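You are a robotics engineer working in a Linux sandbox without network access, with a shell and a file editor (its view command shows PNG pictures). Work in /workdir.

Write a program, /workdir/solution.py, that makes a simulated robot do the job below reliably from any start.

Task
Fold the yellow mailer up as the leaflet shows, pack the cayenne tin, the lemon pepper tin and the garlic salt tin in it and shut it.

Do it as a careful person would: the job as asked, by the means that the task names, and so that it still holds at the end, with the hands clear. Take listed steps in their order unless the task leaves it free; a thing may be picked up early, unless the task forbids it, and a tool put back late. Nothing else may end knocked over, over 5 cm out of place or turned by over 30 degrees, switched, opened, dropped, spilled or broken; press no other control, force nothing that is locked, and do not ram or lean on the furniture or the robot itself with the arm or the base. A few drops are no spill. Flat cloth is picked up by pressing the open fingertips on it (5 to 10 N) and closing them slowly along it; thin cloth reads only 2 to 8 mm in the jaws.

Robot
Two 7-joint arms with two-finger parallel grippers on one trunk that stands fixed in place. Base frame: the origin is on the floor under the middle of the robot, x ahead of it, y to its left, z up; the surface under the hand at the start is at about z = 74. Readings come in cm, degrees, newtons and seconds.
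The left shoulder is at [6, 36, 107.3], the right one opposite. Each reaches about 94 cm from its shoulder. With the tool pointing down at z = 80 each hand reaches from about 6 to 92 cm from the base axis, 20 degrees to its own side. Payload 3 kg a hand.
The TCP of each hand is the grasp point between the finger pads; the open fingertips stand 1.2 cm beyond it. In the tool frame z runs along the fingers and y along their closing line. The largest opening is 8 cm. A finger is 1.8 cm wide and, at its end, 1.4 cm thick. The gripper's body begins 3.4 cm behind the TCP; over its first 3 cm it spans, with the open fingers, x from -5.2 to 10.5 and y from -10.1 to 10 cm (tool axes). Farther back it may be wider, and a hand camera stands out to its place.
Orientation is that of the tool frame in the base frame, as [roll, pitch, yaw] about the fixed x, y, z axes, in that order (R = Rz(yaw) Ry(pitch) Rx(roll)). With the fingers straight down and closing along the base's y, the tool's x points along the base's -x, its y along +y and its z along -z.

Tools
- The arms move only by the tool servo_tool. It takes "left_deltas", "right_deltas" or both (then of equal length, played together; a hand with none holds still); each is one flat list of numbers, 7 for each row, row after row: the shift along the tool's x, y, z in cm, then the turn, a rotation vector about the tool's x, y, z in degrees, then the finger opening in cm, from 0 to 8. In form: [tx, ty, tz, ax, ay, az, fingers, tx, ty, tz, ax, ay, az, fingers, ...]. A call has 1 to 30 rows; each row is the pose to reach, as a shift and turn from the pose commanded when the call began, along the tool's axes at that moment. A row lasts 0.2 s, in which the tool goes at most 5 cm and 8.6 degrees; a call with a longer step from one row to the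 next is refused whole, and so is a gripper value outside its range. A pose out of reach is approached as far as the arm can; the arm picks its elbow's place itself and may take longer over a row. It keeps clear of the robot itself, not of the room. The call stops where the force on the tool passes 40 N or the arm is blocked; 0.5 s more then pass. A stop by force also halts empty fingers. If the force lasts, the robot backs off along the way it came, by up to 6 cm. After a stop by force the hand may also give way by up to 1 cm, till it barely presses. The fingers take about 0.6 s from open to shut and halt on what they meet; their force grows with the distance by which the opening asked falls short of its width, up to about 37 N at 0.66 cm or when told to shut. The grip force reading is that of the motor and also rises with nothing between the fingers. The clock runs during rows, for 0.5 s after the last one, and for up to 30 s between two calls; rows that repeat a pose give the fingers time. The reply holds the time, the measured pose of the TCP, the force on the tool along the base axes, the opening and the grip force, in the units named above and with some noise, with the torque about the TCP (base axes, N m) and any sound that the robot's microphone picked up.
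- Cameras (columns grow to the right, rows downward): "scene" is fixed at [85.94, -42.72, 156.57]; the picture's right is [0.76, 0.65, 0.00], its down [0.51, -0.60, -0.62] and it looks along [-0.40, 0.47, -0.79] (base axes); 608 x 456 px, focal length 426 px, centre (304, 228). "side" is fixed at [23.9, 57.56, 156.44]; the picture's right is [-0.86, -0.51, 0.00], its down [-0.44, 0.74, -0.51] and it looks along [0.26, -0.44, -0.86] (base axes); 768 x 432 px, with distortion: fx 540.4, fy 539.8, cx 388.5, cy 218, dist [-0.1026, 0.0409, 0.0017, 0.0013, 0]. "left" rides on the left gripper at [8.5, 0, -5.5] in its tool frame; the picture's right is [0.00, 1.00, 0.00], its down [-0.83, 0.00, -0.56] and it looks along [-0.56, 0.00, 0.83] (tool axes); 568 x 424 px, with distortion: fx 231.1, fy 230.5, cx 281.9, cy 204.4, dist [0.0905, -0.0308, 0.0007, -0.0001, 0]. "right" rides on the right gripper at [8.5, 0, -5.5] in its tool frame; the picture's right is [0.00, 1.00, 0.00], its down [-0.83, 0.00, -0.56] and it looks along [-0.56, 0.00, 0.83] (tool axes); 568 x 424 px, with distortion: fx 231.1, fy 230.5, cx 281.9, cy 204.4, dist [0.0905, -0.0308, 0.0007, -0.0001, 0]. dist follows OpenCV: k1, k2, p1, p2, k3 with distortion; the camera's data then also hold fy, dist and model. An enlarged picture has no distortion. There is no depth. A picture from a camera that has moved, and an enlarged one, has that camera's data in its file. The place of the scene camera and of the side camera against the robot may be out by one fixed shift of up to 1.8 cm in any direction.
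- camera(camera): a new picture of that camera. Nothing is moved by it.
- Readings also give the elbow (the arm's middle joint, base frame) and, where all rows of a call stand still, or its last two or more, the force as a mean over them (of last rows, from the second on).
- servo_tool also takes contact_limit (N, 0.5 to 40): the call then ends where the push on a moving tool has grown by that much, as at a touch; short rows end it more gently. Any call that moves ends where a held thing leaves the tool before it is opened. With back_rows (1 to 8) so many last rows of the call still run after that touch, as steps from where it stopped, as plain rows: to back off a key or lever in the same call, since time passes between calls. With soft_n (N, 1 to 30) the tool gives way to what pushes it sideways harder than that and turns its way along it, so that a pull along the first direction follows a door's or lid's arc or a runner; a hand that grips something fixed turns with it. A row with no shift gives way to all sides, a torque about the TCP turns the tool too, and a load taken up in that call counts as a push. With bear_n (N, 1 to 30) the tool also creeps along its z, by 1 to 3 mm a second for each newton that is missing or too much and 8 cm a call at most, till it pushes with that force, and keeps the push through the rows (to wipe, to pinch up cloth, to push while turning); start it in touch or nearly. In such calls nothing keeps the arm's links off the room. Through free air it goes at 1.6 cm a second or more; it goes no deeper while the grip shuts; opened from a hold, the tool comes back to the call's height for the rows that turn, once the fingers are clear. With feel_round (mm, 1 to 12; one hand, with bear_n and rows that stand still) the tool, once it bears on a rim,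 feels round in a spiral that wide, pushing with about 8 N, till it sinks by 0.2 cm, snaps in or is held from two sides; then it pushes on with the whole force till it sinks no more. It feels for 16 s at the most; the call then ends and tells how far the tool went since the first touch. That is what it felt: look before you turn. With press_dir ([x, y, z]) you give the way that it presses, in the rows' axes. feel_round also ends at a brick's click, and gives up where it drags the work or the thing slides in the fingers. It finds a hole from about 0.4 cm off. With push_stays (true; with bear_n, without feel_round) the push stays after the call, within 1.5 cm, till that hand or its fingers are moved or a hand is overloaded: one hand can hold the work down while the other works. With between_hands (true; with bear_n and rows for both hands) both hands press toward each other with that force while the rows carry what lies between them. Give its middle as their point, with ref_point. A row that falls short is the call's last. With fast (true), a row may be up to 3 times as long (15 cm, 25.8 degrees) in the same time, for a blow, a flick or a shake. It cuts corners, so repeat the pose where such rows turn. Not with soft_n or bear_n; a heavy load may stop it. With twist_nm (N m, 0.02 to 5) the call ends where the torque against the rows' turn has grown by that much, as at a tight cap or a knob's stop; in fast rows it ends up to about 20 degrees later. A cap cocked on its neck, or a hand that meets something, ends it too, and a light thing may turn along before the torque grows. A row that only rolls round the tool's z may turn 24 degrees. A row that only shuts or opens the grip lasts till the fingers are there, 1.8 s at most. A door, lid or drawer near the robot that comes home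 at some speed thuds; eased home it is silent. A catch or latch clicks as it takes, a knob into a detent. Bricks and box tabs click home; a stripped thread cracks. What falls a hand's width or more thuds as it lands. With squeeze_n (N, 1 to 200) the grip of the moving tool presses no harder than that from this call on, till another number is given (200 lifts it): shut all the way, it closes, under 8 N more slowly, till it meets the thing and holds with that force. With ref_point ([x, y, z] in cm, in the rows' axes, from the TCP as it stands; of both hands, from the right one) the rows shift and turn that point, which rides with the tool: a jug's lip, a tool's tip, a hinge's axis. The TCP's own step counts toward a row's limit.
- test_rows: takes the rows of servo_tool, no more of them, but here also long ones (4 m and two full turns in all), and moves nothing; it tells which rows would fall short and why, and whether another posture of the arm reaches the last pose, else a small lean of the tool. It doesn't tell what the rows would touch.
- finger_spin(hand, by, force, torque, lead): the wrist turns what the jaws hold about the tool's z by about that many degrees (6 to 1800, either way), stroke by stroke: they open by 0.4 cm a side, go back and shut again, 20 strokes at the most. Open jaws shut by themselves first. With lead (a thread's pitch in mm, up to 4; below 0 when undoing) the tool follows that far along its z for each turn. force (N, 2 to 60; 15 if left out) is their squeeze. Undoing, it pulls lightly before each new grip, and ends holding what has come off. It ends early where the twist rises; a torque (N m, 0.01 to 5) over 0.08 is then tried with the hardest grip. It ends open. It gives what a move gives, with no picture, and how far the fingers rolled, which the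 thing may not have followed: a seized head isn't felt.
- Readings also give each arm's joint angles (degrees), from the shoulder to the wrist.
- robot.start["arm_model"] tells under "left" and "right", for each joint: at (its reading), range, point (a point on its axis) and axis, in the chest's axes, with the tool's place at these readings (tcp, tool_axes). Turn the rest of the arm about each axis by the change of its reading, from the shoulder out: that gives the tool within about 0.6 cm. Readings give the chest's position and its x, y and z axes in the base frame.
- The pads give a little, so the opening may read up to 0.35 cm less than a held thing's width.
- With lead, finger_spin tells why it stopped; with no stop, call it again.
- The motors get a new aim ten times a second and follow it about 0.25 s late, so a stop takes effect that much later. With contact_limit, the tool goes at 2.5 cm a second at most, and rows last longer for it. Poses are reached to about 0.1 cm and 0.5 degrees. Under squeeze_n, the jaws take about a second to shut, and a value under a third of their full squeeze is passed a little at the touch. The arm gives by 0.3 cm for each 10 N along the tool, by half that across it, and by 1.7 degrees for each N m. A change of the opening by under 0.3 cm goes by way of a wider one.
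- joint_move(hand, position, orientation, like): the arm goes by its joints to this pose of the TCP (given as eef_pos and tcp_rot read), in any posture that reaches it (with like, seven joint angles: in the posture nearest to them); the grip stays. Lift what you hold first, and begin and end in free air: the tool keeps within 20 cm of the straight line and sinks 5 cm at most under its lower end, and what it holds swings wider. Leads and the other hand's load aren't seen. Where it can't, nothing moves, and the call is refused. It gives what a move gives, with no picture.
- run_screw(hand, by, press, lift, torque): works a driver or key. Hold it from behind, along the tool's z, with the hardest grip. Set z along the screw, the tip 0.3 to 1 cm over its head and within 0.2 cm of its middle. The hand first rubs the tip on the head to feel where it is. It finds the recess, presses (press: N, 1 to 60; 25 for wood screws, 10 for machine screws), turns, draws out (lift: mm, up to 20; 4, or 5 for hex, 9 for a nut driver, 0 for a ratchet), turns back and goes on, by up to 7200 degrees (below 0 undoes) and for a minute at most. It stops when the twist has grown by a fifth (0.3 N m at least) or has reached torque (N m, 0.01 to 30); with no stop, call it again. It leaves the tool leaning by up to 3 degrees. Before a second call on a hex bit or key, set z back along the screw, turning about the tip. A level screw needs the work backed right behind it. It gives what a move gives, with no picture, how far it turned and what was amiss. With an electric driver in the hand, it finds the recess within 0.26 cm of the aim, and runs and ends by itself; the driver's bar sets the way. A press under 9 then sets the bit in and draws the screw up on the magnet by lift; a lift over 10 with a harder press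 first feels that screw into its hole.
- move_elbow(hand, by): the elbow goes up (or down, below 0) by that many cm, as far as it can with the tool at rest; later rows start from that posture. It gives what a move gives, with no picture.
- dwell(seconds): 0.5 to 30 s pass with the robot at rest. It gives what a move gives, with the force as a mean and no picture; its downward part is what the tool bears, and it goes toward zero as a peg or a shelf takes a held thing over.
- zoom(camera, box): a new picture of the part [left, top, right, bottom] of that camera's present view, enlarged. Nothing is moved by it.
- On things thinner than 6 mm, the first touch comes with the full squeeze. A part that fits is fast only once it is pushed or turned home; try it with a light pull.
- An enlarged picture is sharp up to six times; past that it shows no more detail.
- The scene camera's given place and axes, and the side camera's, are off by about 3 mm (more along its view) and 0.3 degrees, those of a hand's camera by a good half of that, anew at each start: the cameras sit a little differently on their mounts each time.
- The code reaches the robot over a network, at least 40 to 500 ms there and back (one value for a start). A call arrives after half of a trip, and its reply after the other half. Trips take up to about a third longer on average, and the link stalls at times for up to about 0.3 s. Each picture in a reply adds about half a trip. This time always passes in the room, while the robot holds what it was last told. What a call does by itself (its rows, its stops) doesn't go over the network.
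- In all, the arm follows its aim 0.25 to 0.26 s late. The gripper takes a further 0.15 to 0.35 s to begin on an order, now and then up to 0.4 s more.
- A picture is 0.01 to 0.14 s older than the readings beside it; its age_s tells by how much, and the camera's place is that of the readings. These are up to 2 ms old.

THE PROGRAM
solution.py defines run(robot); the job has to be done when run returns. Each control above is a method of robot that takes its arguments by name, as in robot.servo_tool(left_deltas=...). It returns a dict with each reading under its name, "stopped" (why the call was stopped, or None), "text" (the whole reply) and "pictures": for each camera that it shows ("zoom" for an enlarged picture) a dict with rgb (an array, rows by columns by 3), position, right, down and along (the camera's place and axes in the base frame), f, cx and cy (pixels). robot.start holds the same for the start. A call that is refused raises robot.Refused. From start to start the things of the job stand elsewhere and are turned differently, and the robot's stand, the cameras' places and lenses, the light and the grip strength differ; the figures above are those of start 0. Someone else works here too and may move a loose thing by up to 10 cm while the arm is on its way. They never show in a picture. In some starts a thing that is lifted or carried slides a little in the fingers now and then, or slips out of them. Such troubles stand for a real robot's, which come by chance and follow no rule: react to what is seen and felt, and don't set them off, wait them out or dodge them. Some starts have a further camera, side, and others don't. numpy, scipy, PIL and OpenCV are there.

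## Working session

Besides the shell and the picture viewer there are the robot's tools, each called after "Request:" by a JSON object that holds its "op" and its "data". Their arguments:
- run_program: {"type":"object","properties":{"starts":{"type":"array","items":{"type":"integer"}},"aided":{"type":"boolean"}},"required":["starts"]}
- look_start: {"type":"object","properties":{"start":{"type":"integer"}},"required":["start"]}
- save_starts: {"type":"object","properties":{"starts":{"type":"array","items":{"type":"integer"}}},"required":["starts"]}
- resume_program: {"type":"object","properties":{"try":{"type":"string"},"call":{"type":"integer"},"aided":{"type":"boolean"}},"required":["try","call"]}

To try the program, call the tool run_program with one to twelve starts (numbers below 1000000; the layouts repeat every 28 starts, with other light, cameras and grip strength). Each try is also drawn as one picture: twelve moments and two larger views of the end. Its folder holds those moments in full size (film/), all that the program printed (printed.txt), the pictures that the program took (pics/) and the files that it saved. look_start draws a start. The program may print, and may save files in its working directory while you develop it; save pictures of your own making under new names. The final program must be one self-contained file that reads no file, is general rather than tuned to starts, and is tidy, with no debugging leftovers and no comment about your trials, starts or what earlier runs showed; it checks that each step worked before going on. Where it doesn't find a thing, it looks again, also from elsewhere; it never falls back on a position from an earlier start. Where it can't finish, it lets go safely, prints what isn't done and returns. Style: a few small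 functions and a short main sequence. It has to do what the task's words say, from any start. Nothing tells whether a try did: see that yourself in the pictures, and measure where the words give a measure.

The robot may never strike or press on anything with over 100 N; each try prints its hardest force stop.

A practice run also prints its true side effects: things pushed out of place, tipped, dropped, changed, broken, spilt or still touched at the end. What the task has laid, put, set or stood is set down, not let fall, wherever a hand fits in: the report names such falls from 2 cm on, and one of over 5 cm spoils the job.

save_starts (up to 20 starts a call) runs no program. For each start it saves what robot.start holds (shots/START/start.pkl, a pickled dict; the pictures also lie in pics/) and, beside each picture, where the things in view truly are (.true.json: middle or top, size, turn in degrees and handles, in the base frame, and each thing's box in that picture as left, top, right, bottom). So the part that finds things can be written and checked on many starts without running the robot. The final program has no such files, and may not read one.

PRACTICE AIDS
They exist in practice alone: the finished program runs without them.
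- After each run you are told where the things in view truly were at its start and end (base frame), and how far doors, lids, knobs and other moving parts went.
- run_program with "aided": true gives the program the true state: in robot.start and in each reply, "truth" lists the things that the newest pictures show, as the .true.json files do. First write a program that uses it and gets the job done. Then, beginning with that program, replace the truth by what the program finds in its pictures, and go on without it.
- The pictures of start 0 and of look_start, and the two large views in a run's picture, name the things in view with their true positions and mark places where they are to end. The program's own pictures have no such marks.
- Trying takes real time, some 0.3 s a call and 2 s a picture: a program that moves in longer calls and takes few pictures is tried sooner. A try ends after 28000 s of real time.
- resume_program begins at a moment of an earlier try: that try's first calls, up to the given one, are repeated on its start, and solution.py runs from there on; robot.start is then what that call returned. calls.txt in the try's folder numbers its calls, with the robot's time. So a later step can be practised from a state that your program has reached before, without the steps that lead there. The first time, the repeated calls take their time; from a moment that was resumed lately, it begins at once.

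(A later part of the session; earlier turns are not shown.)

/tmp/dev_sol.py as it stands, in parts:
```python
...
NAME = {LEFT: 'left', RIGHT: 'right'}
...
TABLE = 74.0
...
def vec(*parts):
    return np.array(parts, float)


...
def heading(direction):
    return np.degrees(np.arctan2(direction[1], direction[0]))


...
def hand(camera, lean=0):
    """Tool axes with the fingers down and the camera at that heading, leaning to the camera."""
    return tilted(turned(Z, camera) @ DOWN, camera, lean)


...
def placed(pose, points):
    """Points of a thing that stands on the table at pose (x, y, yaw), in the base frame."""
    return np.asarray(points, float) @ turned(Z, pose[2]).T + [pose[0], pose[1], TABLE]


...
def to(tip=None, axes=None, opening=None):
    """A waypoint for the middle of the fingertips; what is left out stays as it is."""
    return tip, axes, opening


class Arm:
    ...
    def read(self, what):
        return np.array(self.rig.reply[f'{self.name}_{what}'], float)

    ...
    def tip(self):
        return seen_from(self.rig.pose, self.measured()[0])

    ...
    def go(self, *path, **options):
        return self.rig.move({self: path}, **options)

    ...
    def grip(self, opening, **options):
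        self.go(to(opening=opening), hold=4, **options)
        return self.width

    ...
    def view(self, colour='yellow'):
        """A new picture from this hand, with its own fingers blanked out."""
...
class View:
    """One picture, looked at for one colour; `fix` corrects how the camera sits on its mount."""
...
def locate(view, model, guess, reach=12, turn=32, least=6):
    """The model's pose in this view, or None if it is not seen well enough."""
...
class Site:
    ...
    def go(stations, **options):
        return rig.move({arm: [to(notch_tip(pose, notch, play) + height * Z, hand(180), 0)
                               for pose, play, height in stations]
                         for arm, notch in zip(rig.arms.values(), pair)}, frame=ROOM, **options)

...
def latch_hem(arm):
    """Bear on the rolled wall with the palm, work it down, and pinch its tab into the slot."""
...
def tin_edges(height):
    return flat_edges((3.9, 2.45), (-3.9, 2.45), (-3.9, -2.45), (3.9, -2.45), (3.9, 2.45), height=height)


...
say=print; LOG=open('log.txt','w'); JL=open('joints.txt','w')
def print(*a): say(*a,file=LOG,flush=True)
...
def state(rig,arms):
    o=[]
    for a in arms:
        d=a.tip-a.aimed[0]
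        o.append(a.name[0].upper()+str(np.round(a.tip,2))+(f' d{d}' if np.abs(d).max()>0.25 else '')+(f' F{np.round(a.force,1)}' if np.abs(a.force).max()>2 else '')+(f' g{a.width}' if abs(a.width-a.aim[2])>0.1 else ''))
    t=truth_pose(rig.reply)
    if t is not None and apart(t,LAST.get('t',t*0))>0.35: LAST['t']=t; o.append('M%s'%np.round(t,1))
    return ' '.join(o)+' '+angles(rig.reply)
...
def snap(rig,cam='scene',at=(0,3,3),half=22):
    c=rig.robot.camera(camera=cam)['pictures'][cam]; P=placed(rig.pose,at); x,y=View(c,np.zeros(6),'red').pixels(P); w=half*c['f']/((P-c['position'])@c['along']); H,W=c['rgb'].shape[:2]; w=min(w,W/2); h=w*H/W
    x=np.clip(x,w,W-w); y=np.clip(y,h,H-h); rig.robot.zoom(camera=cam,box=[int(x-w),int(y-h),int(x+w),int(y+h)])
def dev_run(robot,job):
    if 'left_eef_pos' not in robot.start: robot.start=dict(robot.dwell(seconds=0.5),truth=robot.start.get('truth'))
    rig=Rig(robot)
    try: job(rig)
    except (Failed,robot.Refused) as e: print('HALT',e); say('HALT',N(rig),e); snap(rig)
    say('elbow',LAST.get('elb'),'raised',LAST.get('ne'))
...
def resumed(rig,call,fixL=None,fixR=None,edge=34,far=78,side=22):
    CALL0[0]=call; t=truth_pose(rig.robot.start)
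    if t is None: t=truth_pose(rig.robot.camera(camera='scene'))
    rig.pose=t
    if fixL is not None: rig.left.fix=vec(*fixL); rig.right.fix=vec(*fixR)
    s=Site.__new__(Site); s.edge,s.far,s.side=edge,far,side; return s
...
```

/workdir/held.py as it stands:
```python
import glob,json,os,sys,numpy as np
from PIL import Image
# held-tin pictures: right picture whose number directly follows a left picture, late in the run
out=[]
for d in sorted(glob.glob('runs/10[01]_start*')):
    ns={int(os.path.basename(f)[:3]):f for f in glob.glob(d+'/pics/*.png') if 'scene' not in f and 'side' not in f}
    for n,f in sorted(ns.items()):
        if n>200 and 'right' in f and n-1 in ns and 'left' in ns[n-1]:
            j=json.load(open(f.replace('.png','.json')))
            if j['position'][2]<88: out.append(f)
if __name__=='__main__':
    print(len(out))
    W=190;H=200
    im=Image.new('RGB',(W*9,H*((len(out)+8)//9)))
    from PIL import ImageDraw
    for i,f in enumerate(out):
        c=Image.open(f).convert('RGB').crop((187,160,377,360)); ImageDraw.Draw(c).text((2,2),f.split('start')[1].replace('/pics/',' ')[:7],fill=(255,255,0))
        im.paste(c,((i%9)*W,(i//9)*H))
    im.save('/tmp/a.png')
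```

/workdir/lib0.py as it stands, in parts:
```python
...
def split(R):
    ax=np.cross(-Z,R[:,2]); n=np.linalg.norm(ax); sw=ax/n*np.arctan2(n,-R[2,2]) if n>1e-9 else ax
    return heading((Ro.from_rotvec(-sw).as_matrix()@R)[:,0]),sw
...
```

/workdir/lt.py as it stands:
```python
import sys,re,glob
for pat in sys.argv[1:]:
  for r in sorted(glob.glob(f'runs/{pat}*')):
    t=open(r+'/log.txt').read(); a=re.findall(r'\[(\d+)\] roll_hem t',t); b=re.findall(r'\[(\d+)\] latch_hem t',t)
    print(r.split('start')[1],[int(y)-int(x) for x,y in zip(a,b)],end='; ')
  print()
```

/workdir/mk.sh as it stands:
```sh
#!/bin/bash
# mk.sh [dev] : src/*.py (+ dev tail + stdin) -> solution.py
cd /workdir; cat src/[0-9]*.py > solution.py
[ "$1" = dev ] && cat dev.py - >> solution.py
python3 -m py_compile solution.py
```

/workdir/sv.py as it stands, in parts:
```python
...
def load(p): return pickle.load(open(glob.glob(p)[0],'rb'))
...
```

View /tmp/a.png

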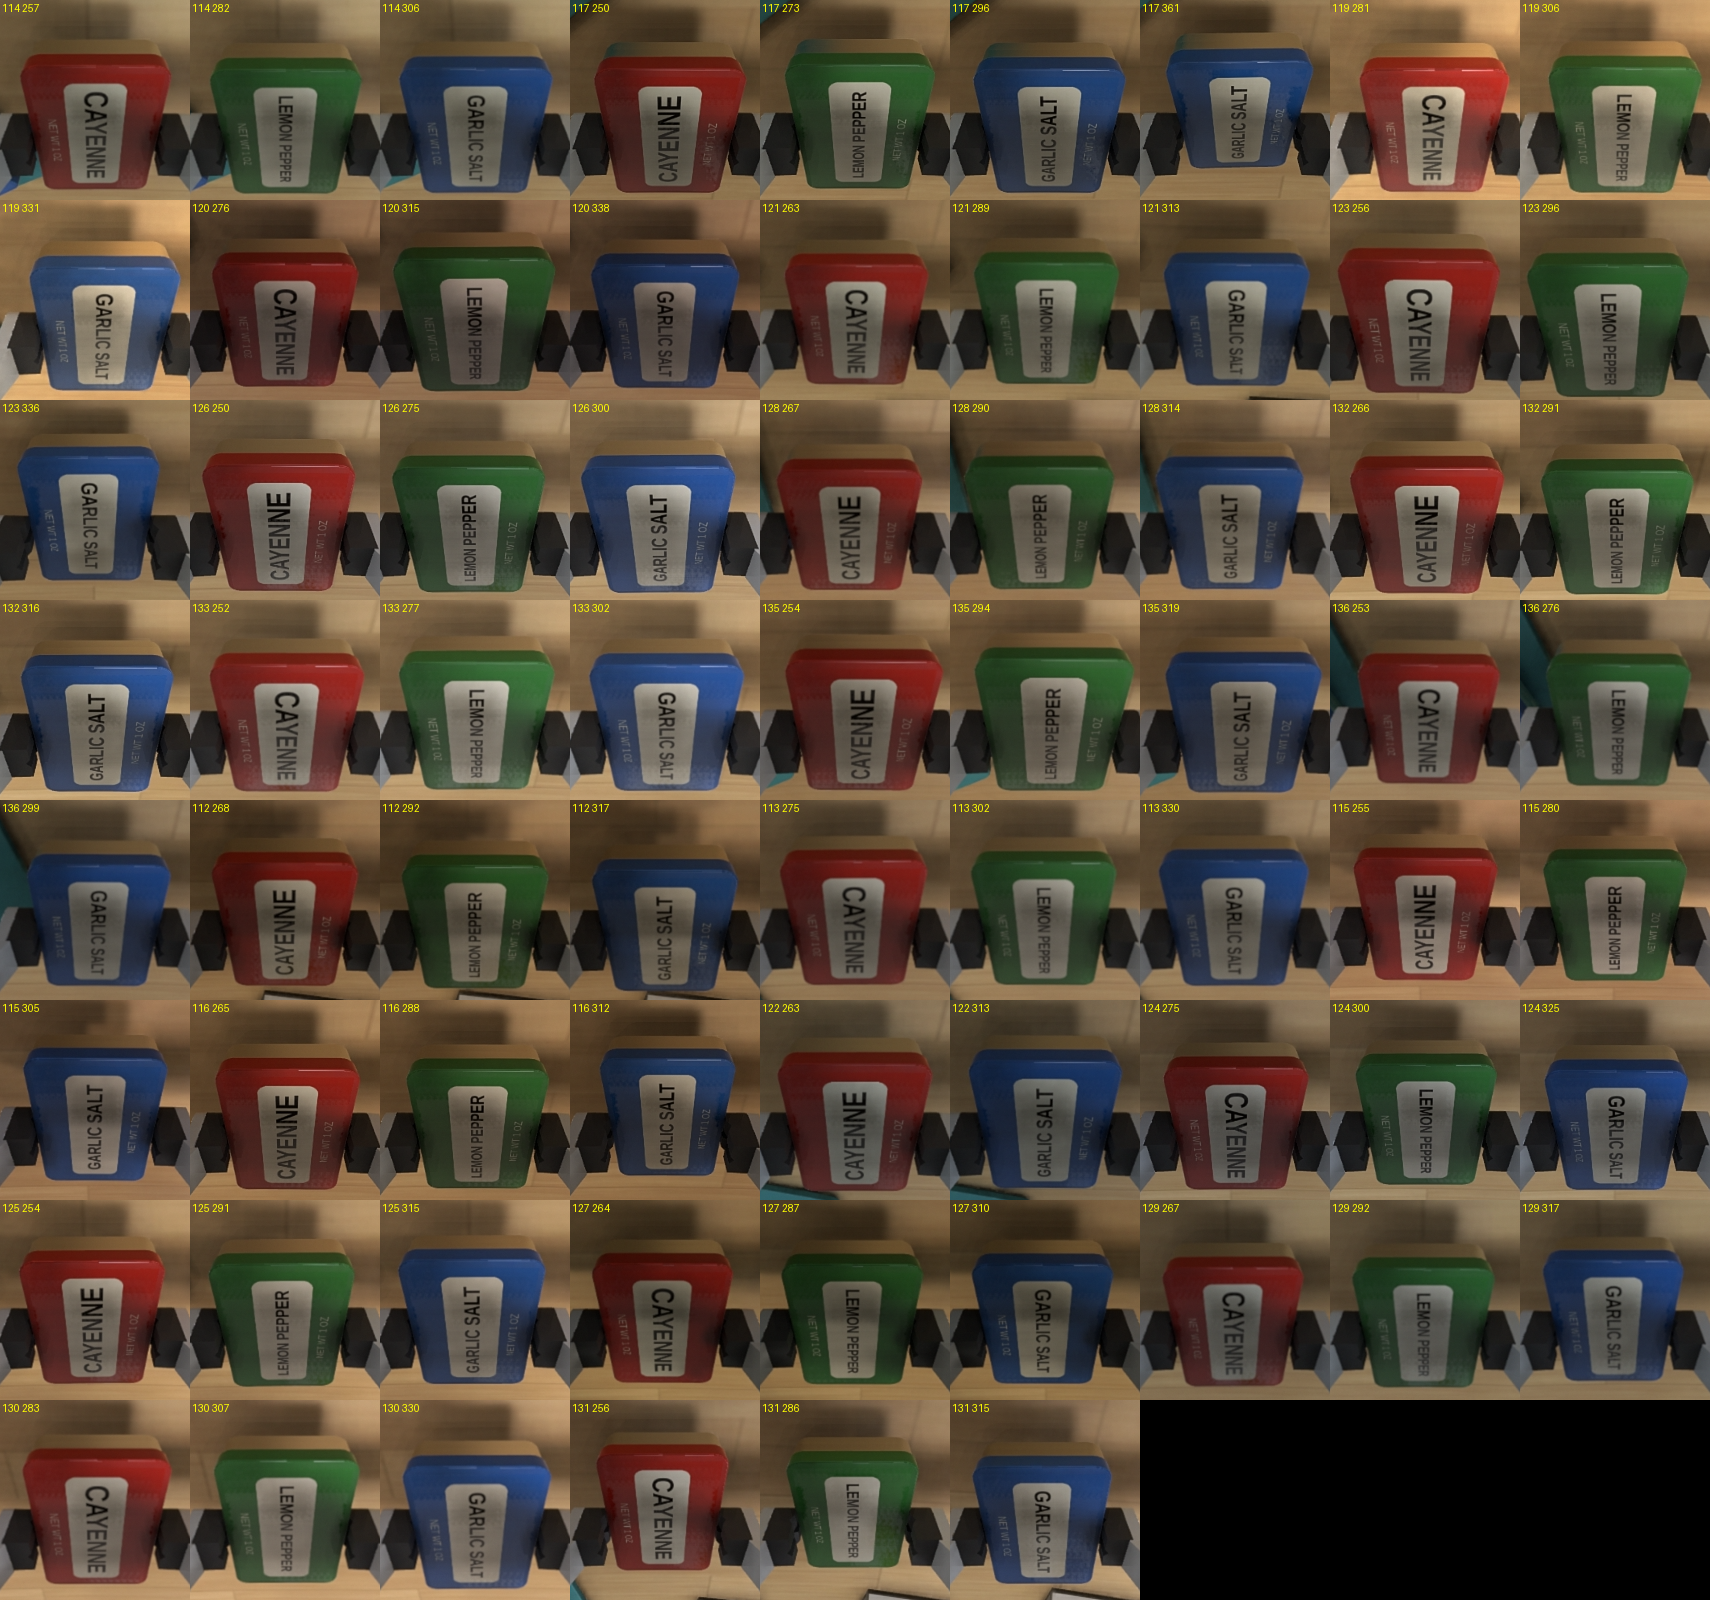

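```bash
cd /workdir; grep -h "passed its limit" runs/0[89]*/log.txt runs/10*/log.txt | awk '{print $2}' | sed 's/:.*//' | sort | uniq -c; ls runs/0[89]*/log.txt | wc -l; grep -H "passed its limit" runs/0[6-9]*/log.txt | grep -v crease_back | cut -c1-230 | tail -20; python3 lt.py 09 10; cat runs/101_start131/pics/256_right.json
```

```text
      3 <genexpr>
      9 a
      6 crease_back
      6 curl_lid
      1 dev_run
      2 fold_ears
      2 latch_hem
      3 pin_blank
      2 roll_hem
     12 slide_blank
      9 tuck_in
69
runs/093_start40/log.txt:[156] roll_hem:873 L[-7.86 -0.48  5.79] F[-0.1  1.3  6.3] g4.61 M[ 50.3  23.8 -90.9] bw=78 lfe=75 stopped in row 6 (left hand): the force on the tool passed its limit at 46 N (the readings are from after t
runs/093_start40/log.txt:[157] roll_hem FAILED a move was stopped: stopped in row 6 (left hand): the force on the tool passed its limit at 46 N (the readings are from after the stop); the commanded pose is now the measured one 
runs/093_start40/log.txt:HALT a move was stopped: stopped in row 6 (left hand): the force on the tool passed its limit at 46 N (the readings are from after the stop); the commanded pose is now the measured one
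runs/093_start41/log.txt:[301] tuck_in:1117 L[ 1.49 -2.62 11.15] g7.89 tf=61 the left forearm leant on something, up to 6 N stopped in row 2 (right hand): the force on the tool passed its limit at 40 N (the readings are from after
runs/093_start53/log.txt:[283] tuck_in:1117 L[ 1.54 -2.54 11.36] tf=60 the left forearm leant on something, up to 15 N stopped in row 2 (right hand): the force on the tool passed its limit at 40 N (the readings are from after the 
runs/093_start53/log.txt:[286] tuck_in:1117 L[ 1.5  -2.48 11.02] tf=67 the left forearm leant on something, up to 19 N stopped in row 2 (right hand): the force on the tool passed its limit at 40 N (the readings are from after the 
runs/093_start53/log.txt:[288] tuck_in:1117 L[ 1.49 -2.42 10.95] F[-0.7 -1.   2.8]  stopped in row 2 (right hand): the force on the tool passed its limit at 40 N (the readings are from after the stop); the commanded pose is now th
runs/096_start40/log.txt:[8] slide_blank:577 L[-18.83 -10.04   0.34] F[ 1.3 -2.7  5.5] R[11.79  7.32  0.04] g0.11 M[ 51.8  25.3 -50.1]  stopped in row 26 (right hand): the force on the tool passed its limit at 40 N (the readings a
runs/096_start40/log.txt:[42] pin_blank:711 R[-0.97 -2.15  0.66] M[ 50.4  22.  -19.9]  stopped in row 3 (right hand): the force on the tool passed its limit at 40 N (the readings are from after the stop); the commanded pose is now
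runs/096_start53/log.txt:[53] curl_lid:728 L[ 0.16 23.33 10.54] M[ 44.   22.6 -12.4] l=6 stopped in row 16 (right hand): the force on the tool passed its limit at 40 N (the readings are from after the stop); the commanded pose is 
runs/096_start69/log.txt:[29] slide_blank:577 L[ 9.93 21.51  0.08] g0.8 R[-15.3   -7.41   0.24] M[50.2 22.4 -4.8]  stopped in row 5 (left hand): the force on the tool passed its limit at 40 N (the readings are from after the stop)
runs/096_start69/log.txt:[75] curl_lid:728 L[-0.13 23.51 10.6 ] M[ 50.6  23.1 -11.8] l=5 stopped in row 16 (right hand): the force on the tool passed its limit at 40 N (the readings are from after the stop); the commanded pose is 
runs/096_start74/log.txt:[362] tuck_in:1147 L[-0.9  -3.16  7.6 ] F[0.5 2.8 8.5] g7.04 M[ 47.1  23.7 -77.1]  stopped in row 2 (left hand): the force on the tool passed its limit at 41 N (the readings are from after the stop); the c
runs/096_start74/log.txt:[363] tuck_in FAILED a move was stopped: stopped in row 2 (left hand): the force on the tool passed its limit at 41 N (the readings are from after the stop); the commanded pose is now the measured one 
runs/096_start74/log.txt:HALT a move was stopped: stopped in row 2 (left hand): the force on the tool passed its limit at 41 N (the readings are from after the stop); the commanded pose is now the measured one
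runs/097_start40/log.txt:[52] curl_lid:737 L[ 0.04 24.53 10.39] M[ 50.3  20.8 -17.5] l=6 stopped in row 3 (right hand): the force on the tool passed its limit at 40 N (the readings are from after the stop); the commanded pose is n
runs/097_start53/log.txt:[45] curl_lid:737 L[-0.05 24.18 10.51] M[ 42.1  22.1 -13.9] l=8 stopped in row 3 (right hand): the force on the tool passed its limit at 40 N (the readings are from after the stop); the commanded pose is n
runs/097_start66/log.txt:[46] curl_lid:737 L[ 0.11 24.08 10.54] M[ 50.   20.  -19.6] l=7 stopped in row 2 (right hand): the force on the tool passed its limit at 40 N (the readings are from after the stop); the commanded pose is n
runs/098_start66/log.txt:[34] pin_blank:719 R[-0.87 -1.89  0.68] M[ 49.9  20.  -19.5]  stopped in row 3 (right hand): the force on the tool passed its limit at 40 N (the readings are from after the stop); the commanded pose is now
runs/099_start67/log.txt:[32] pin_blank:719 R[-0.66 -1.73  0.69] M[ 47.7  21.  -21. ]  stopped in row 3 (right hand): the force on the tool passed its limit at 40 N (the readings are from after the stop); the commanded pose is now
28 []; 36 []; 40 []; 41 []; 50 []; 40 []; 40 []; 28 [14, 10]; 36 [15, 10]; 40 []; 41 [15, 10]; 47 [16]; 50 [15, 10]; 53 [17, 9]; 55 [15]; 41 []; 40 []; 28 [13, 9]; 40 [14, 9]; 47 [15, 10]; 53 [16, 9]; 55 [16, 9]; 57 [17, 9]; 59 [16, 10]; 60 [17, 10]; 62 [16, 9]; 66 [15, 9]; 69 []; 74 [15, 10]; 29 [15, 9]; 31 [18, 17]; 37 [14, 9]; 40 [14, 9]; 44 [14, 17]; 45 [12, 9]; 47 [16, 9]; 53 [19, 9]; 62 [16, 9]; 66 [14, 9]; 69 [16, 10]; 74 [16, 9]; 29 [16, 10]; 40 [15, 9]; 45 [14, 9]; 47 [17, 10]; 53 [15, 9]; 62 [14, 9]; 66 [14, 9]; 74 [14, 9]; 58 [15, 9]; 61 [14, 9]; 63 [15, 9]; 67 [18, 9]; 71 [16, 9]; 76 [16, 10]; 
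{"position": [37.63, 0.13, 85.27], "right": [-0.0002, 1.0, 0.0014], "down": [0.828, -0.0006, 0.5609], "along": [0.5608, 0.0013, -0.828], "f": 231.1, "cx": 281.9, "cy": 204.4, "fy": 230.5, "dist": [0.0905, -0.0308, 0.0007, -0.0001, 0], "model": "radial", "age_s": 0.044}Traceback (most recent call last):
  File "/workdir/lt.py", line 4, in <module>
    t=open(r+'/log.txt').read(); a=re.findall(r'\[(\d+)\] roll_hem t',t); b=re.findall(r'\[(\d+)\] latch_hem t',t)
      ~~~~^^^^^^^^^^^^^^
FileNotFoundError: [Errno 2] No such file or directory: 'runs/100_start114/log.txt'
```

```bash
cd /workdir; ./mk.sh dev <<'E'
def job(rig):
    VERB.add('all')
    s=resumed(rig,152); arm=rig.right
    say('pose',rig.pose,state(rig,[rig.left,rig.right]))
    say([ (t['name'][14:],t['now']) for t in rig.reply['truth'] if 'now' in t])
    arm.view(); rig.left.view(); snap(rig,'scene',(9,0,3),12)
    def at(u, z, opening=None): return to((u * arm.side, -1, z), hand(-90), opening)
    rig.left.push=9
    try:
        arm.go(at(9.1, 2.25, 1.9), at(9.5, 2.35, 0), step=0.2, hold=4, squeeze_n=200)
    except Failed as e: say(e)
    say(state(rig,[rig.left,rig.right])); arm.view(); snap(rig,'scene',(9,0,3),12)
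    arm.grip(3.1)
    latch_hem(arm)
    say(state(rig,[rig.left,rig.right])); arm.view()
def run(robot): dev_run(robot,job)
E
```

```text
(no output)
```

Request:
{"op": "resume_program", "data": {"try": "101_start118", "call": 152, "aided": true}}

```text
start 118: the program ran to its end; ended at 411 s after 38 calls; force stops 12, the hardest at 40 N; side effects: fry mailer back is still touched; fry mailer left back ear is still touched; picture: runs/103_start118/film.png
truly, at the start (base frame, cm): yellow mailer middle [52.0, 25.0, 74.1], turned -64.0 degrees; cayenne tin middle [86.7, -9.2, 75.6], turned 148.0 degrees; yellow mailer inside top [52.3, 25.2, 74.3], turned -64.0 degrees; lemon pepper tin middle [81.8, -16.2, 75.6], turned 143.0 degrees; garlic salt tin middle [76.9, -23.1, 75.6], turned 149.0 degrees; yellow mailer back wall middle [59.3, 28.6, 74.1], turned to -0.0 degrees (shut 90.0, open 0.0); yellow mailer right back ear middle [64.2, 17.9, 74.1], turned to 0.0 degrees (shut 90.0, open 0.0); yellow mailer right outer wall middle [57.5, 13.5, 74.1], turned to -0.0 degrees (shut 90.0, open 0.0); yellow mailer front wall middle [44.7, 21.5, 74.1], turned to 0.0 degrees (shut 90.0, open 0.0); yellow mailer lid middle [66.4, 32.0, 74.1], turned to -0.0 degrees (shut 90.0, open 0.0); yellow mailer right wall top middle [59.0, 10.6, 74.1], turned to -0.0 degrees (shut 90.0, open 0.0); yellow mailer right front ear middle [49.9, 11.0, 74.1], turned to -0.0 degrees (shut 90.0, open 0.0); yellow mailer right lid wing middle [71.2, 22.3, 74.1], turned to 0.0 degrees (shut 90.0, open 0.0); yellow mailer left back ear middle [54.0, 39.1, 74.1], turned to 0.0 degrees (shut 90.0, open 0.0); yellow mailer left outer wall middle [46.4, 36.6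, 74.1], turned to -0.0 degrees (shut 90.0, open 0.0); yellow mailer right inner wall middle [60.4, 7.7, 74.1], turned to -0.0 degrees (shut 90.0, open 0.0)
truly, at the end (base frame, cm): yellow mailer middle [52.1, 24.8, 74.2], turned -8.0 degrees; cayenne tin middle [86.7, -9.2, 75.6], turned 148.0 degrees; yellow mailer inside top [52.2, 25.2, 74.3], turned -8.0 degrees; lemon pepper tin middle [81.8, -16.2, 75.6], turned 143.0 degrees; garlic salt tin middle [76.9, -23.1, 75.6], turned 149.0 degrees; yellow mailer left back ear middle [41.7, 34.4, 74.2], turned to 0.1 degrees (shut 90.0, open 0.0); yellow mailer right outer wall middle [64.8, 23.0, 74.2], turned to 0.0 degrees (shut 90.0, open 0.0); yellow mailer left lid wing middle [43.7, 42.3, 74.2], turned to 0.9 degrees (shut 90.0, open 0.0); yellow mailer right front ear middle [62.6, 15.3, 74.2], turned to 0.7 degrees (shut 90.0, open 0.0); yellow mailer right wall top middle [68.0, 22.5, 74.2], turned to 0.0 degrees (shut 90.0, open 0.0); yellow mailer back wall middle [53.3, 32.9, 74.1], turned to -0.0 degrees (shut 90.0, open 0.0); yellow mailer right back ear middle [64.9, 31.0, 74.2], turned to 0.2 degrees (shut 90.0, open 0.0); yellow mailer right inner wall middle [71.2, 22.0, 74.2], turned to -0.0 degrees (shut 90.0, open 0.0); yellow mailer lid middle [54.5, 40.7, 74.1], turned to 0.1 degrees (shut 90.0, open 0.0); yellow mailer left outer wall middle [39.5, 26.7, 74.1], turned to 0.0 degrees (shut 90.0, open 0.0); yellow mailer front wall middle [50.9, 16.9, 74.2], turned to 0.2 degrees (shut 90.0, open 0.0)
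truly, parts that move: yellow mailer back wall turns from 90 (shut) to 0 (open) degrees: -0 at the start, -0.1 to -0 on the way, -0 at the end; yellow mailer right back ear turns from 90 (shut) to 0 (open) degrees: 0 at the start, 0 to 0.2 on the way, 0.2 at the end; yellow mailer right outer wall turns from 90 (shut) to 0 (open) degrees: -0 at the start, -0 to 0.1 on the way, 0 at the end; yellow mailer front wall turns from 90 (shut) to 0 (open) degrees: 0 at the start, -0.1 to 0.2 on the way, 0.2 at the end; yellow mailer lid turns from 90 (shut) to 0 (open) degrees: -0 at the start, -0 to 0.2 on the way, 0.1 at the end; yellow mailer right wall top turns from 90 (shut) to 0 (open) degrees: -0 at the start, -0 to -0 on the way, 0 at the end; yellow mailer right front ear turns from 90 (shut) to 0 (open) degrees: -0 at the start, -0 to 1.7 on the way, 0.7 at the end; yellow mailer right lid wing turns from 90 (shut) to 0 (open) degrees: 0 at the start, 0 to 0.5 on the way, 0.4 at the end
pose [51.84 24.7  -9.48] L[-8.68  9.67  0.67] F[-2.4 -0.6  9.6] R[ -3.04 -19.2    0.84] M[51.8 24.7 -9.5] 
[('left back ear', 0.2), ('left lid wing', 0.9), ('back wall', 0.0), ('lid', 0.1), ('left outer wall', 0.0), ('front wall', -0.1), ('left wall top', -0.0), ('left front ear', 0.2), ('left inner wall', -0.0), ('tuck flap', 0.3), ('right front ear', 0.8)]
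L[-8.65  9.67  0.67] F[-2.  -1.4 10.3] R[ 9.43 -1.01  2.33] 
HALT 188 a move was stopped: stopped in row 1 (right hand): the force on the tool passed its limit at 40 N (the readings are from after the stop); the commanded pose is now the measured one
elbow (-12.76, 'latch_hem') raised None
```

```bash
cd /workdir; cp final_v1.py solution.py; python3 - <<'E'
for r,a,b in (('102_start118',98,114),('102_start118',143,160),('101_start118',142,158)):
    L=[l.split() for l in open(f'runs/{r}/calls.txt')]
    print(r,[(int(L[i][0]),round(float(L[i][1])-float(L[i-1][1]),1)) for i in range(a-1,min(b,len(L)))])
E
grep -h "latch_hem:" runs/102_start131/log.txt | cut -c1-200; grep -h "roll_hem:" runs/102_start118/log.txt | cut -c1-200
```

```text
102_start118 [(98, 3.4), (99, 3.4), (100, 2.1), (101, 3.2), (102, 8.0), (103, 7.4), (104, 8.3), (105, 8.0), (106, 1.0), (107, 1.6), (108, 2.8), (109, 1.6), (110, 5.8), (111, 1.1), (112, 2.0), (113, 2.4), (114, 1.3)]
102_start118 [(143, 0.2), (144, 2.2), (145, 2.0), (146, 1.4), (147, 2.4), (148, 3.4), (149, 3.3), (150, 1.6), (151, 3.0), (152, 1.3), (153, 1.0), (154, 3.0), (155, 1.6), (156, 5.9), (157, 1.0), (158, 2.2), (159, 2.4), (160, 2.1)]
101_start118 [(142, 0.3), (143, 2.2), (144, 2.0), (145, 1.4), (146, 2.4), (147, 3.4), (148, 3.3), (149, 1.5), (150, 3.6), (151, 1.1), (152, 1.7), (153, 2.4), (154, 2.2), (155, 3.0), (156, 2.3), (157, 3.2)]
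[99] latch_hem:897 L[-8.55 -0.97  2.36] F[-4.  -0.   0.4] g3.22 liw=96
[100] latch_hem:898 L[-8.58 -0.89  1.9 ] d[-0.06 -0.03  0.73] F[-4.1 -1.5 24.4] g3.22 
[101] latch_hem:902 L[-8.52 -0.86  1.85] d[-0.03 -0.01  0.73] F[-2.3 -0.5 24.3] g3.32 liw=91 lwt=61
[102] latch_hem:902 L[-8.54 -0.84  1.81] d[-0.04 -0.02  0.73] F[-3.2 -1.4 24.5] g3.28 bw=77 liw=88 lwt=65
[103] latch_hem:902 L[-8.56 -0.83  1.76] d[-0.03 -0.02  0.76] F[-2.3 -1.1 25.4] g3.3 liw=83 lwt=70
[104] latch_hem:902 L[-8.61 -0.8   1.71] d[-0.06 -0.01  0.73] F[-4.2 -0.2 24.4] g3.28 bw=80 lbe=89 liw=77 lwt=77
[105] latch_hem:902 L[-8.6  -0.8   1.58] d[-0.02 -0.02  0.77] F[-1.9 -1.2 25.8] g3.32 liw=68 lwt=86
[106] latch_hem:903 L[-8.54 -1.2   2.13] F[-4.6  1.  -1.6] g3.21 liw=77 lwt=74
[107] latch_hem:904 L[-9.6  -1.23  2.25] F[-4.9  1.  -3.3] g0.89 liw=110 lwt=70
[108] latch_hem:905 L[-9.6  -1.21  2.26] F[-5.9  2.3 -3.3] g0.91 
[109] latch_hem:906 L[-9.61 -1.06  1.59] d[-0.1  -0.05  0.68] F[-6.8 -3.2 22.5] g0.92 bw=83 liw=93 lwt=87 heard: click
[110] latch_hem:907 L[-9.62 -1.17  1.79] d[-0.12 -0.17 -0.31] F[-6.5  2.3 -3.8] g0.96 
[111] latch_hem:909 L[-9.46 -1.14  1.97] 
[112] latch_hem:911 L[-9.44 -1.13  8.9 ] 
[149] latch_hem:897 R[ 8.51 -1.08  2.14] riw=62
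[150] latch_hem:898 R[ 8.25 -0.99  1.55] d[ 0.06 -0.09  0.73] F[ 4.2 -5.8 24.4] rbe=94 rfe=94
[151] latch_hem:903 R[ 8.81 -1.13  1.59] d[ 0.31 -0.13 -0.61] F[-2.5 -1.2  0. ] rbe=89 rfe=89 riw=68
[152] latch_hem:904 R[ 9.55 -1.21  1.82] d[ 0.05 -0.21 -0.53] F[-7.6 -0.2  0.2] g0.89 riw=111 rwt=69
[153] latch_hem:905 R[ 9.59 -1.28  1.82] d[ 0.09 -0.28 -0.53] F[-5.7 -0.4  1. ] g0.9 M[ 45.7  29.  -90.3] 
[154] latch_hem:906 R[ 9.58 -1.12  1.56] d[ 0.07 -0.11  0.77] F[ 4.7 -7.  25.8] g0.93 riw=89 rwt=91 heard: click
[155] latch_hem:907 R[ 9.62 -1.17  1.6 ] d[ 0.12 -0.17 -0.5 ] F[-8.5 -1.4 -1.4] g0.93 
[156] latch_hem:909 R[ 9.62 -1.19  1.58] d[ 0.06 -0.09 -0.26] 
[157] latch_hem:911 R[ 9.8  -0.98  8.69] rlwg=68
[96] roll_hem:883 L[-14.86  -0.96   9.48] M[ 50.1  24.2 -90.3] low=67
[97] roll_hem:884 L[-17.43  -0.98   8.06] 
[98] roll_hem:885 L[-7.79 -1.01  5.6 ] bw=75 lbe=96 lfe=90 liw=22 low=90 lwt=64
[99] roll_hem:887 L[-8.5  -1.03  2.58] F[-4.6  1.  -1.3] g3.06 lbe=93 liw=90 lwt=59
[146] roll_hem:883 R[14.81 -1.07  9.45] M[ 50.1  29.2 -89.4] row=66
[147] roll_hem:884 R[17.39 -1.02  7.9 ] 
[148] roll_hem:885 R[ 7.75 -1.05  5.41] rbe=90 riw=10 row=90 rwt=77
[149] roll_hem:887 R[ 8.41 -1.17  2.45] riw=59 rwt=90
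```

```bash
cd /workdir; cat > tslide.py <<'E'
import glob,json,pickle
for f in sorted(glob.glob('src/[1-6]*.py')): exec(open(f).read())
from PIL import Image
import held as H
np.set_printoptions(precision=2,suppress=True,linewidth=170)
def old(view,tip,axes):
    held = vec(*tip[:2], heading(axes[:, 0]))
    seen = locate(view, tin_edges(tip[2] - TABLE + 0.9), held, reach=3, turn=0, least=2)
    return 0 if seen is None else np.clip((seen - held)[:2] @ axes[:2, 0] - 0.4, -1.5, 1.5)
def new(view,tip,axes):
    held = vec(*tip[:2], heading(axes[:, 0]))
    def framing(along, sag):
        points, _, inward = np.moveaxis(tin_edges(tip[2] - TABLE + 0.9 - sag), 1, 0)
        inner, outer = view.at(placed(held, [points + along * X + way * inward for way in (0.15, -0.15)]))
        return (inner - outer).mean()
    c=[(a,s) for a in np.arange(-1.5,2,0.1) for s in np.arange(-0.6,1.5,0.1)]
    b=max(c,key=lambda p:framing(*p)); return np.array(b),framing(*b)
def hid(tip,axes,w=4.82):
    finger = np.array([(x, w / 2 + y, z) for x in (-1.2, 1.1) for y, z in ((-0.1, 0.1), (1.6, 0.1), (0, -5.5), (3.5, -5.5))])
    return [tip + finger * [1, side, 1] @ axes.T for side in NAME]
if __name__=='__main__':
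  for f in H.out:
    j={k:np.array(v) if isinstance(v,list) else v for k,v in json.load(open(f.replace('.png','.json'))).items()}; j['rgb']=np.array(Image.open(f).convert('RGB'))
    C=np.array([j['right'],j['down'],j['along']]).T; T=np.array([[0,1,0],[-0.829,0,-0.559],[-0.559,0,0.829]]).T
    axes=C@T.T; tip=j['position']-axes@[8.5,0,-6.7]
    m=j['rgb'][235:240,260:300].mean((0,1)); col=['red','green','blue'][m.argmax()]
    c=max(('red','green','blue'),key=lambda c:(View(j,np.zeros(6),c).likeness[200:340,200:360]>0.3).sum())
    v=View(j,np.zeros(6),c,hid(tip,axes)); print(f.split('start')[1],c,round(old(v,tip,axes),2),*new(v,tip,axes))
E
python3 tslide.py | awk '{printf "%s | ", $0; if (NR%2==0) print ""}' | sed 's/\/pics\//:/g; s/_right.png//g; s/\(0\.[0-9][0-9]\)[0-9]*/\1/g; s/\(1\.[0-9][0-9]\)[0-9]*/\1/g'
```

```text
114:257 red -0.08 [-0.4  0.1] 0.86 | 114:282 green -0.22 [-0.2 -0.1] 0.90 | 
114:306 blue -0.15 [-0.2 -0.1] 0.80 | 117:250 red -0.19 [ 0.7 -0.5] 0.64 | 
117:273 green -0.05 [ 0.5 -0.2] 0.63 | 117:296 blue -0.19 [-0.3  0.5] 0.62 | 
117:361 blue 0 [-0.4  1.2] 0.78 | 119:281 red -0.2 [-0.7  1.2] 0.69 | 
119:306 green -0.13 [-0.4  0.7] 0.58 | 119:331 blue 0 [-0.8  1.2] 0.53 | 
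120:276 red -0.35 [ 0.4 -0.1] 0.98 | 120:315 green 0 [ 0.7 -0.4] 0.59 | 
120:338 blue -0.4 [ 0.2 -0. ] 0.94 | 121:263 red -0.05 [0.2 0.1] 0.84 | 
121:289 green 0.01 [0.3 0.1] 0.78 | 121:313 blue 0.02 [0.1 0.3] 0.67 | 
123:256 red 0.15 [ 0.9 -0.6] 0.64 | 123:296 green -0.0 [-0.7  1.4] 0.64 | 
123:336 blue 0.22 [-0.2  1.2] 0.86 | 126:250 red -0.08 [ 0.6 -0.4] 0.71 | 
126:275 green -0.13 [ 0.5 -0.4] 0.66 | 126:300 blue -0.09 [ 0.5 -0.4] 0.68 | 
128:267 red -0.64 [ 0.2 -0.2] 0.76 | 128:290 green -0.15 [ 0.2 -0.1] 0.67 | 
128:314 blue -0.17 [ 0.2 -0.1] 0.69 | 132:266 red -0.17 [-0.1 -0.2] 0.74 | 
132:291 green -0.29 [ 0.2 -0.3] 0.68 | 132:316 blue -0.09 [ 0.6 -0.4] 0.69 | 
133:252 red -0.03 [ 0.4 -0.1] 0.75 | 133:277 green 0.07 [ 0.5 -0.2] 0.75 | 
133:302 blue -0.0 [ 0.3 -0. ] 0.72 | 135:254 red 0.13 [0.3 0.4] 0.64 | 
135:294 green 0.17 [0.3 0.4] 0.61 | 135:319 blue 0.03 [ 0.7 -0.5] 0.62 | 
136:253 red -0.06 [-0.5  1.1] 0.79 | 136:276 green -0.06 [-0.2  0.7] 0.76 | 
136:299 blue -0.11 [-0.6  0.4] 0.79 | 112:268 red -0.28 [-0.5  0.3] 0.97 | 
112:292 green -0.07 [-0.2  0.1] 0.83 | 112:317 blue -0.24 [-0.4  0.1] 0.71 | 
113:275 red -0.19 [0.1 0.1] 0.98 | 113:302 green -0.01 [-0.3  0.3] 0.93 | 
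113:330 blue -0.26 [0.1 0.1] 0.93 | 115:255 red 0.21 [0.  0.3] 1.06 | 
115:280 green 0.14 [-0.3  0.5] 1.09 | 115:305 blue 0.18 [-0.1  0.4] 1.10 | 
116:265 red -0.22 [-0.4  0.1] 0.84 | 116:288 green -0.25 [-0.1  0.3] 0.58 | 
116:312 blue 0.13 [-0.5  1.2] 0.76 | 122:263 red -0.01 [ 0.1 -0.2] 0.82 | 
122:313 blue 0.11 [ 0.5 -0.2] 1.03 | 124:275 red -0.16 [-0.4  0.1] 0.81 | 
124:300 green -0.09 [-0.5  0.4] 0.97 | 124:325 blue -0.68 [-0.4  0.1] 0.95 | 
125:254 red 0.06 [0.  0.2] 0.87 | 125:291 green -0.05 [-0.4  0.3] 0.70 | 
125:315 blue 0.12 [0.3 0.1] 0.83 | 127:264 red -0.03 [-0.4  0.4] 0.97 | 
127:287 green -0.07 [-0.7  0.5] 0.99 | 127:310 blue -0.05 [-0.6  0.5] 0.91 | 
129:267 red -0.17 [-0.2  0.5] 0.80 | 129:292 green -0.23 [-0.7  0.4] 0.87 | 
129:317 blue 0.12 [-0.3  0.5] 0.98 | 130:283 red 0.15 [-0.1  0.2] 0.84 | 
130:307 green 0.11 [-0.2  0.4] 0.79 | 130:330 blue -0.11 [-0.2  0.1] 0.78 | 
131:256 red 0.29 [-0.5  1.1] 1.21 | 131:286 green 0.03 [-0.7  1.4] 1.35 | 
131:315 blue -0.12 [-0.6  0.5] 0.93 | 
```

```bash
cd /workdir; python3 - <<'E'
L=[l.split() for l in open('runs/101_start131/calls.txt')]
print([(int(L[i][0]),L[i][3][:3],round(float(L[i][1])-float(L[i-1][1]),1)) for i in range(205,282)])
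E
ls runs/101_start131/film; grep -h "stow_tin:" runs/09[789]*/log.txt | cut -c1-210 | head -40
```

```text
[(206, 'cam', 0.3), (207, 'ser', 1.3), (208, 'ser', 2.4), (209, 'ser', 2.1), (210, 'ser', 1.2), (211, 'ser', 2.1), (212, 'ser', 1.9), (213, 'ser', 1.1), (214, 'ser', 1.7), (215, 'cam', 0.3), (216, 'cam', 1.0), (217, 'ser', 2.1), (218, 'ser', 1.2), (219, 'ser', 1.7), (220, 'ser', 1.3), (221, 'ser', 1.4), (222, 'ser', 1.3), (223, 'ser', 2.0), (224, 'ser', 1.6), (225, 'ser', 1.3), (226, 'cam', 0.3), (227, 'ser', 1.1), (228, 'cam', 0.2), (229, 'ser', 2.0), (230, 'joi', 2.7), (231, 'cam', 0.3), (232, 'ser', 2.3), (233, 'ser', 2.0), (234, 'ser', 0.9), (235, 'cam', 0.3), (236, 'ser', 1.5), (237, 'ser', 2.4), (238, 'ser', 2.2), (239, 'ser', 1.0), (240, 'ser', 2.0), (241, 'ser', 2.0), (242, 'ser', 0.9), (243, 'cam', 0.2), (244, 'cam', 1.0), (245, 'ser', 2.2), (246, 'ser', 1.6), (247, 'ser', 2.9), (248, 'ser', 2.6), (249, 'ser', 3.1), (250, 'ser', 2.8), (251, 'ser', 2.1), (252, 'ser', 2.0), (253, 'ser', 1.6), (254, 'cam', 0.2), (255, 'ser', 1.2), (256, 'cam', 0.3), (257, 'ser', 1.3), (258, 'joi', 2.8), (259, 'cam', 0.2), (260, 'ser', 2.3), (261, 'ser', 1.9), (262, 'ser', 1.1), (263, 'cam', 0.3), (264, 'ser', 1.6), (265, 'ser', 2.4), (266, 'ser', 2.2), (267, 'ser', 1.0), (268, 'ser', 2.0), (269, 'ser', 1.9), (270, 'ser', 1.0), (271, 'cam', 0.3), (272, 'cam', 1.1), (273, 'ser', 2.3), (274, 'ser', 1.5), (275, 'ser', 2.4), (276, 'ser', 2.0), (277, 'ser', 1.8), (278, 'ser', 1.1), (279, 'cam', 0.3), (280, 'ser', 1.1), (281, 'cam', 0.3), (282, 'ser', 2.1)]
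00_0s.png
01_32s.png
02_60s.png
03_87s.png
04_121s.png
05_158s.png
06_214s.png
07_275s.png
08_346s.png
09_434s.png
10_566s.png
11_684s.png
[268] stow_tin:1098 R[-0.19  0.58  2.57] g4.82 M[ 49.9  22.3 -87.3]  stopped in row 9 (right hand): the force on the tool changed by as much as was asked; the commanded pose now lies on the row's line, as far a
[269] stow_tin:1098 R[0.42 0.34 2.58] g4.82  stopped in row 8 (right hand): the force on the tool changed by as much as was asked; the commanded pose now lies on the row's line, as far along as the tool got
[270] stow_tin:1098 R[-0.35  0.29  2.59] g4.82  stopped in row 8 (right hand): the force on the tool changed by as much as was asked; the commanded pose now lies on the row's line, as far along as the tool got
[271] stow_tin:1098 R[0.09 0.44 2.57] g4.82  stopped in row 8 (right hand): the force on the tool changed by as much as was asked; the commanded pose now lies on the row's line, as far along as the tool got
[220] stow_tin:1098 R[5.07 0.51 1.95] g4.83 M[ 49.5  22.2 -89.7]  stopped in row 9 (right hand): the force on the tool changed by as much as was asked; the commanded pose now lies on the row's line, as far alon
[249] stow_tin:1380 R[14.9   0.39  9.56] M[ 50.   22.3 -89.8]  heard: thud
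[313] stow_tin:1101 R[ 5.07 -0.42  2.07] g4.89 M[ 48.5  22.2 -90.3] fw=83 stopped in row 9 (right hand): the force on the tool changed by as much as was asked; the commanded pose now lies on the row's line, as 
[223] stow_tin:1380 R[15.12  0.5   9.55] M[ 46.7  22.1 -89.9]  heard: thud
[289] stow_tin:1101 R[5.11 0.36 2.31] g4.9 M[ 46.   22.  -90.5] fw=83 stopped in row 9 (right hand): the force on the tool changed by as much as was asked; the commanded pose now lies on the row's line, as far 
[290] stow_tin:1101 R[5.52 0.36 2.29] g4.9  stopped in row 9 (right hand): the force on the tool changed by as much as was asked; the commanded pose now lies on the row's line, as far along as the tool got
[291] stow_tin:1101 R[4.75 0.45 2.29] g4.9  stopped in row 9 (right hand): the force on the tool changed by as much as was asked; the commanded pose now lies on the row's line, as far along as the tool got
[292] stow_tin:1101 R[5.18 0.51 2.28] g4.9  stopped in row 9 (right hand): the force on the tool changed by as much as was asked; the commanded pose now lies on the row's line, as far along as the tool got
[239] stow_tin:1380 R[14.92  0.44  9.49] M[ 50.1  22.  -90.1]  heard: thud
[226] stow_tin:1380 R[15.05  0.47  9.47]  heard: thud
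[284] stow_tin:1092 R[21.97  0.38  4.42]  stopped in row 2 (right hand): the held thing left the tool; the commanded pose is now the measured one
[235] stow_tin:1380 R[14.91  0.42  9.41] M[ 50.2  22.1 -90.1]  heard: thud
```

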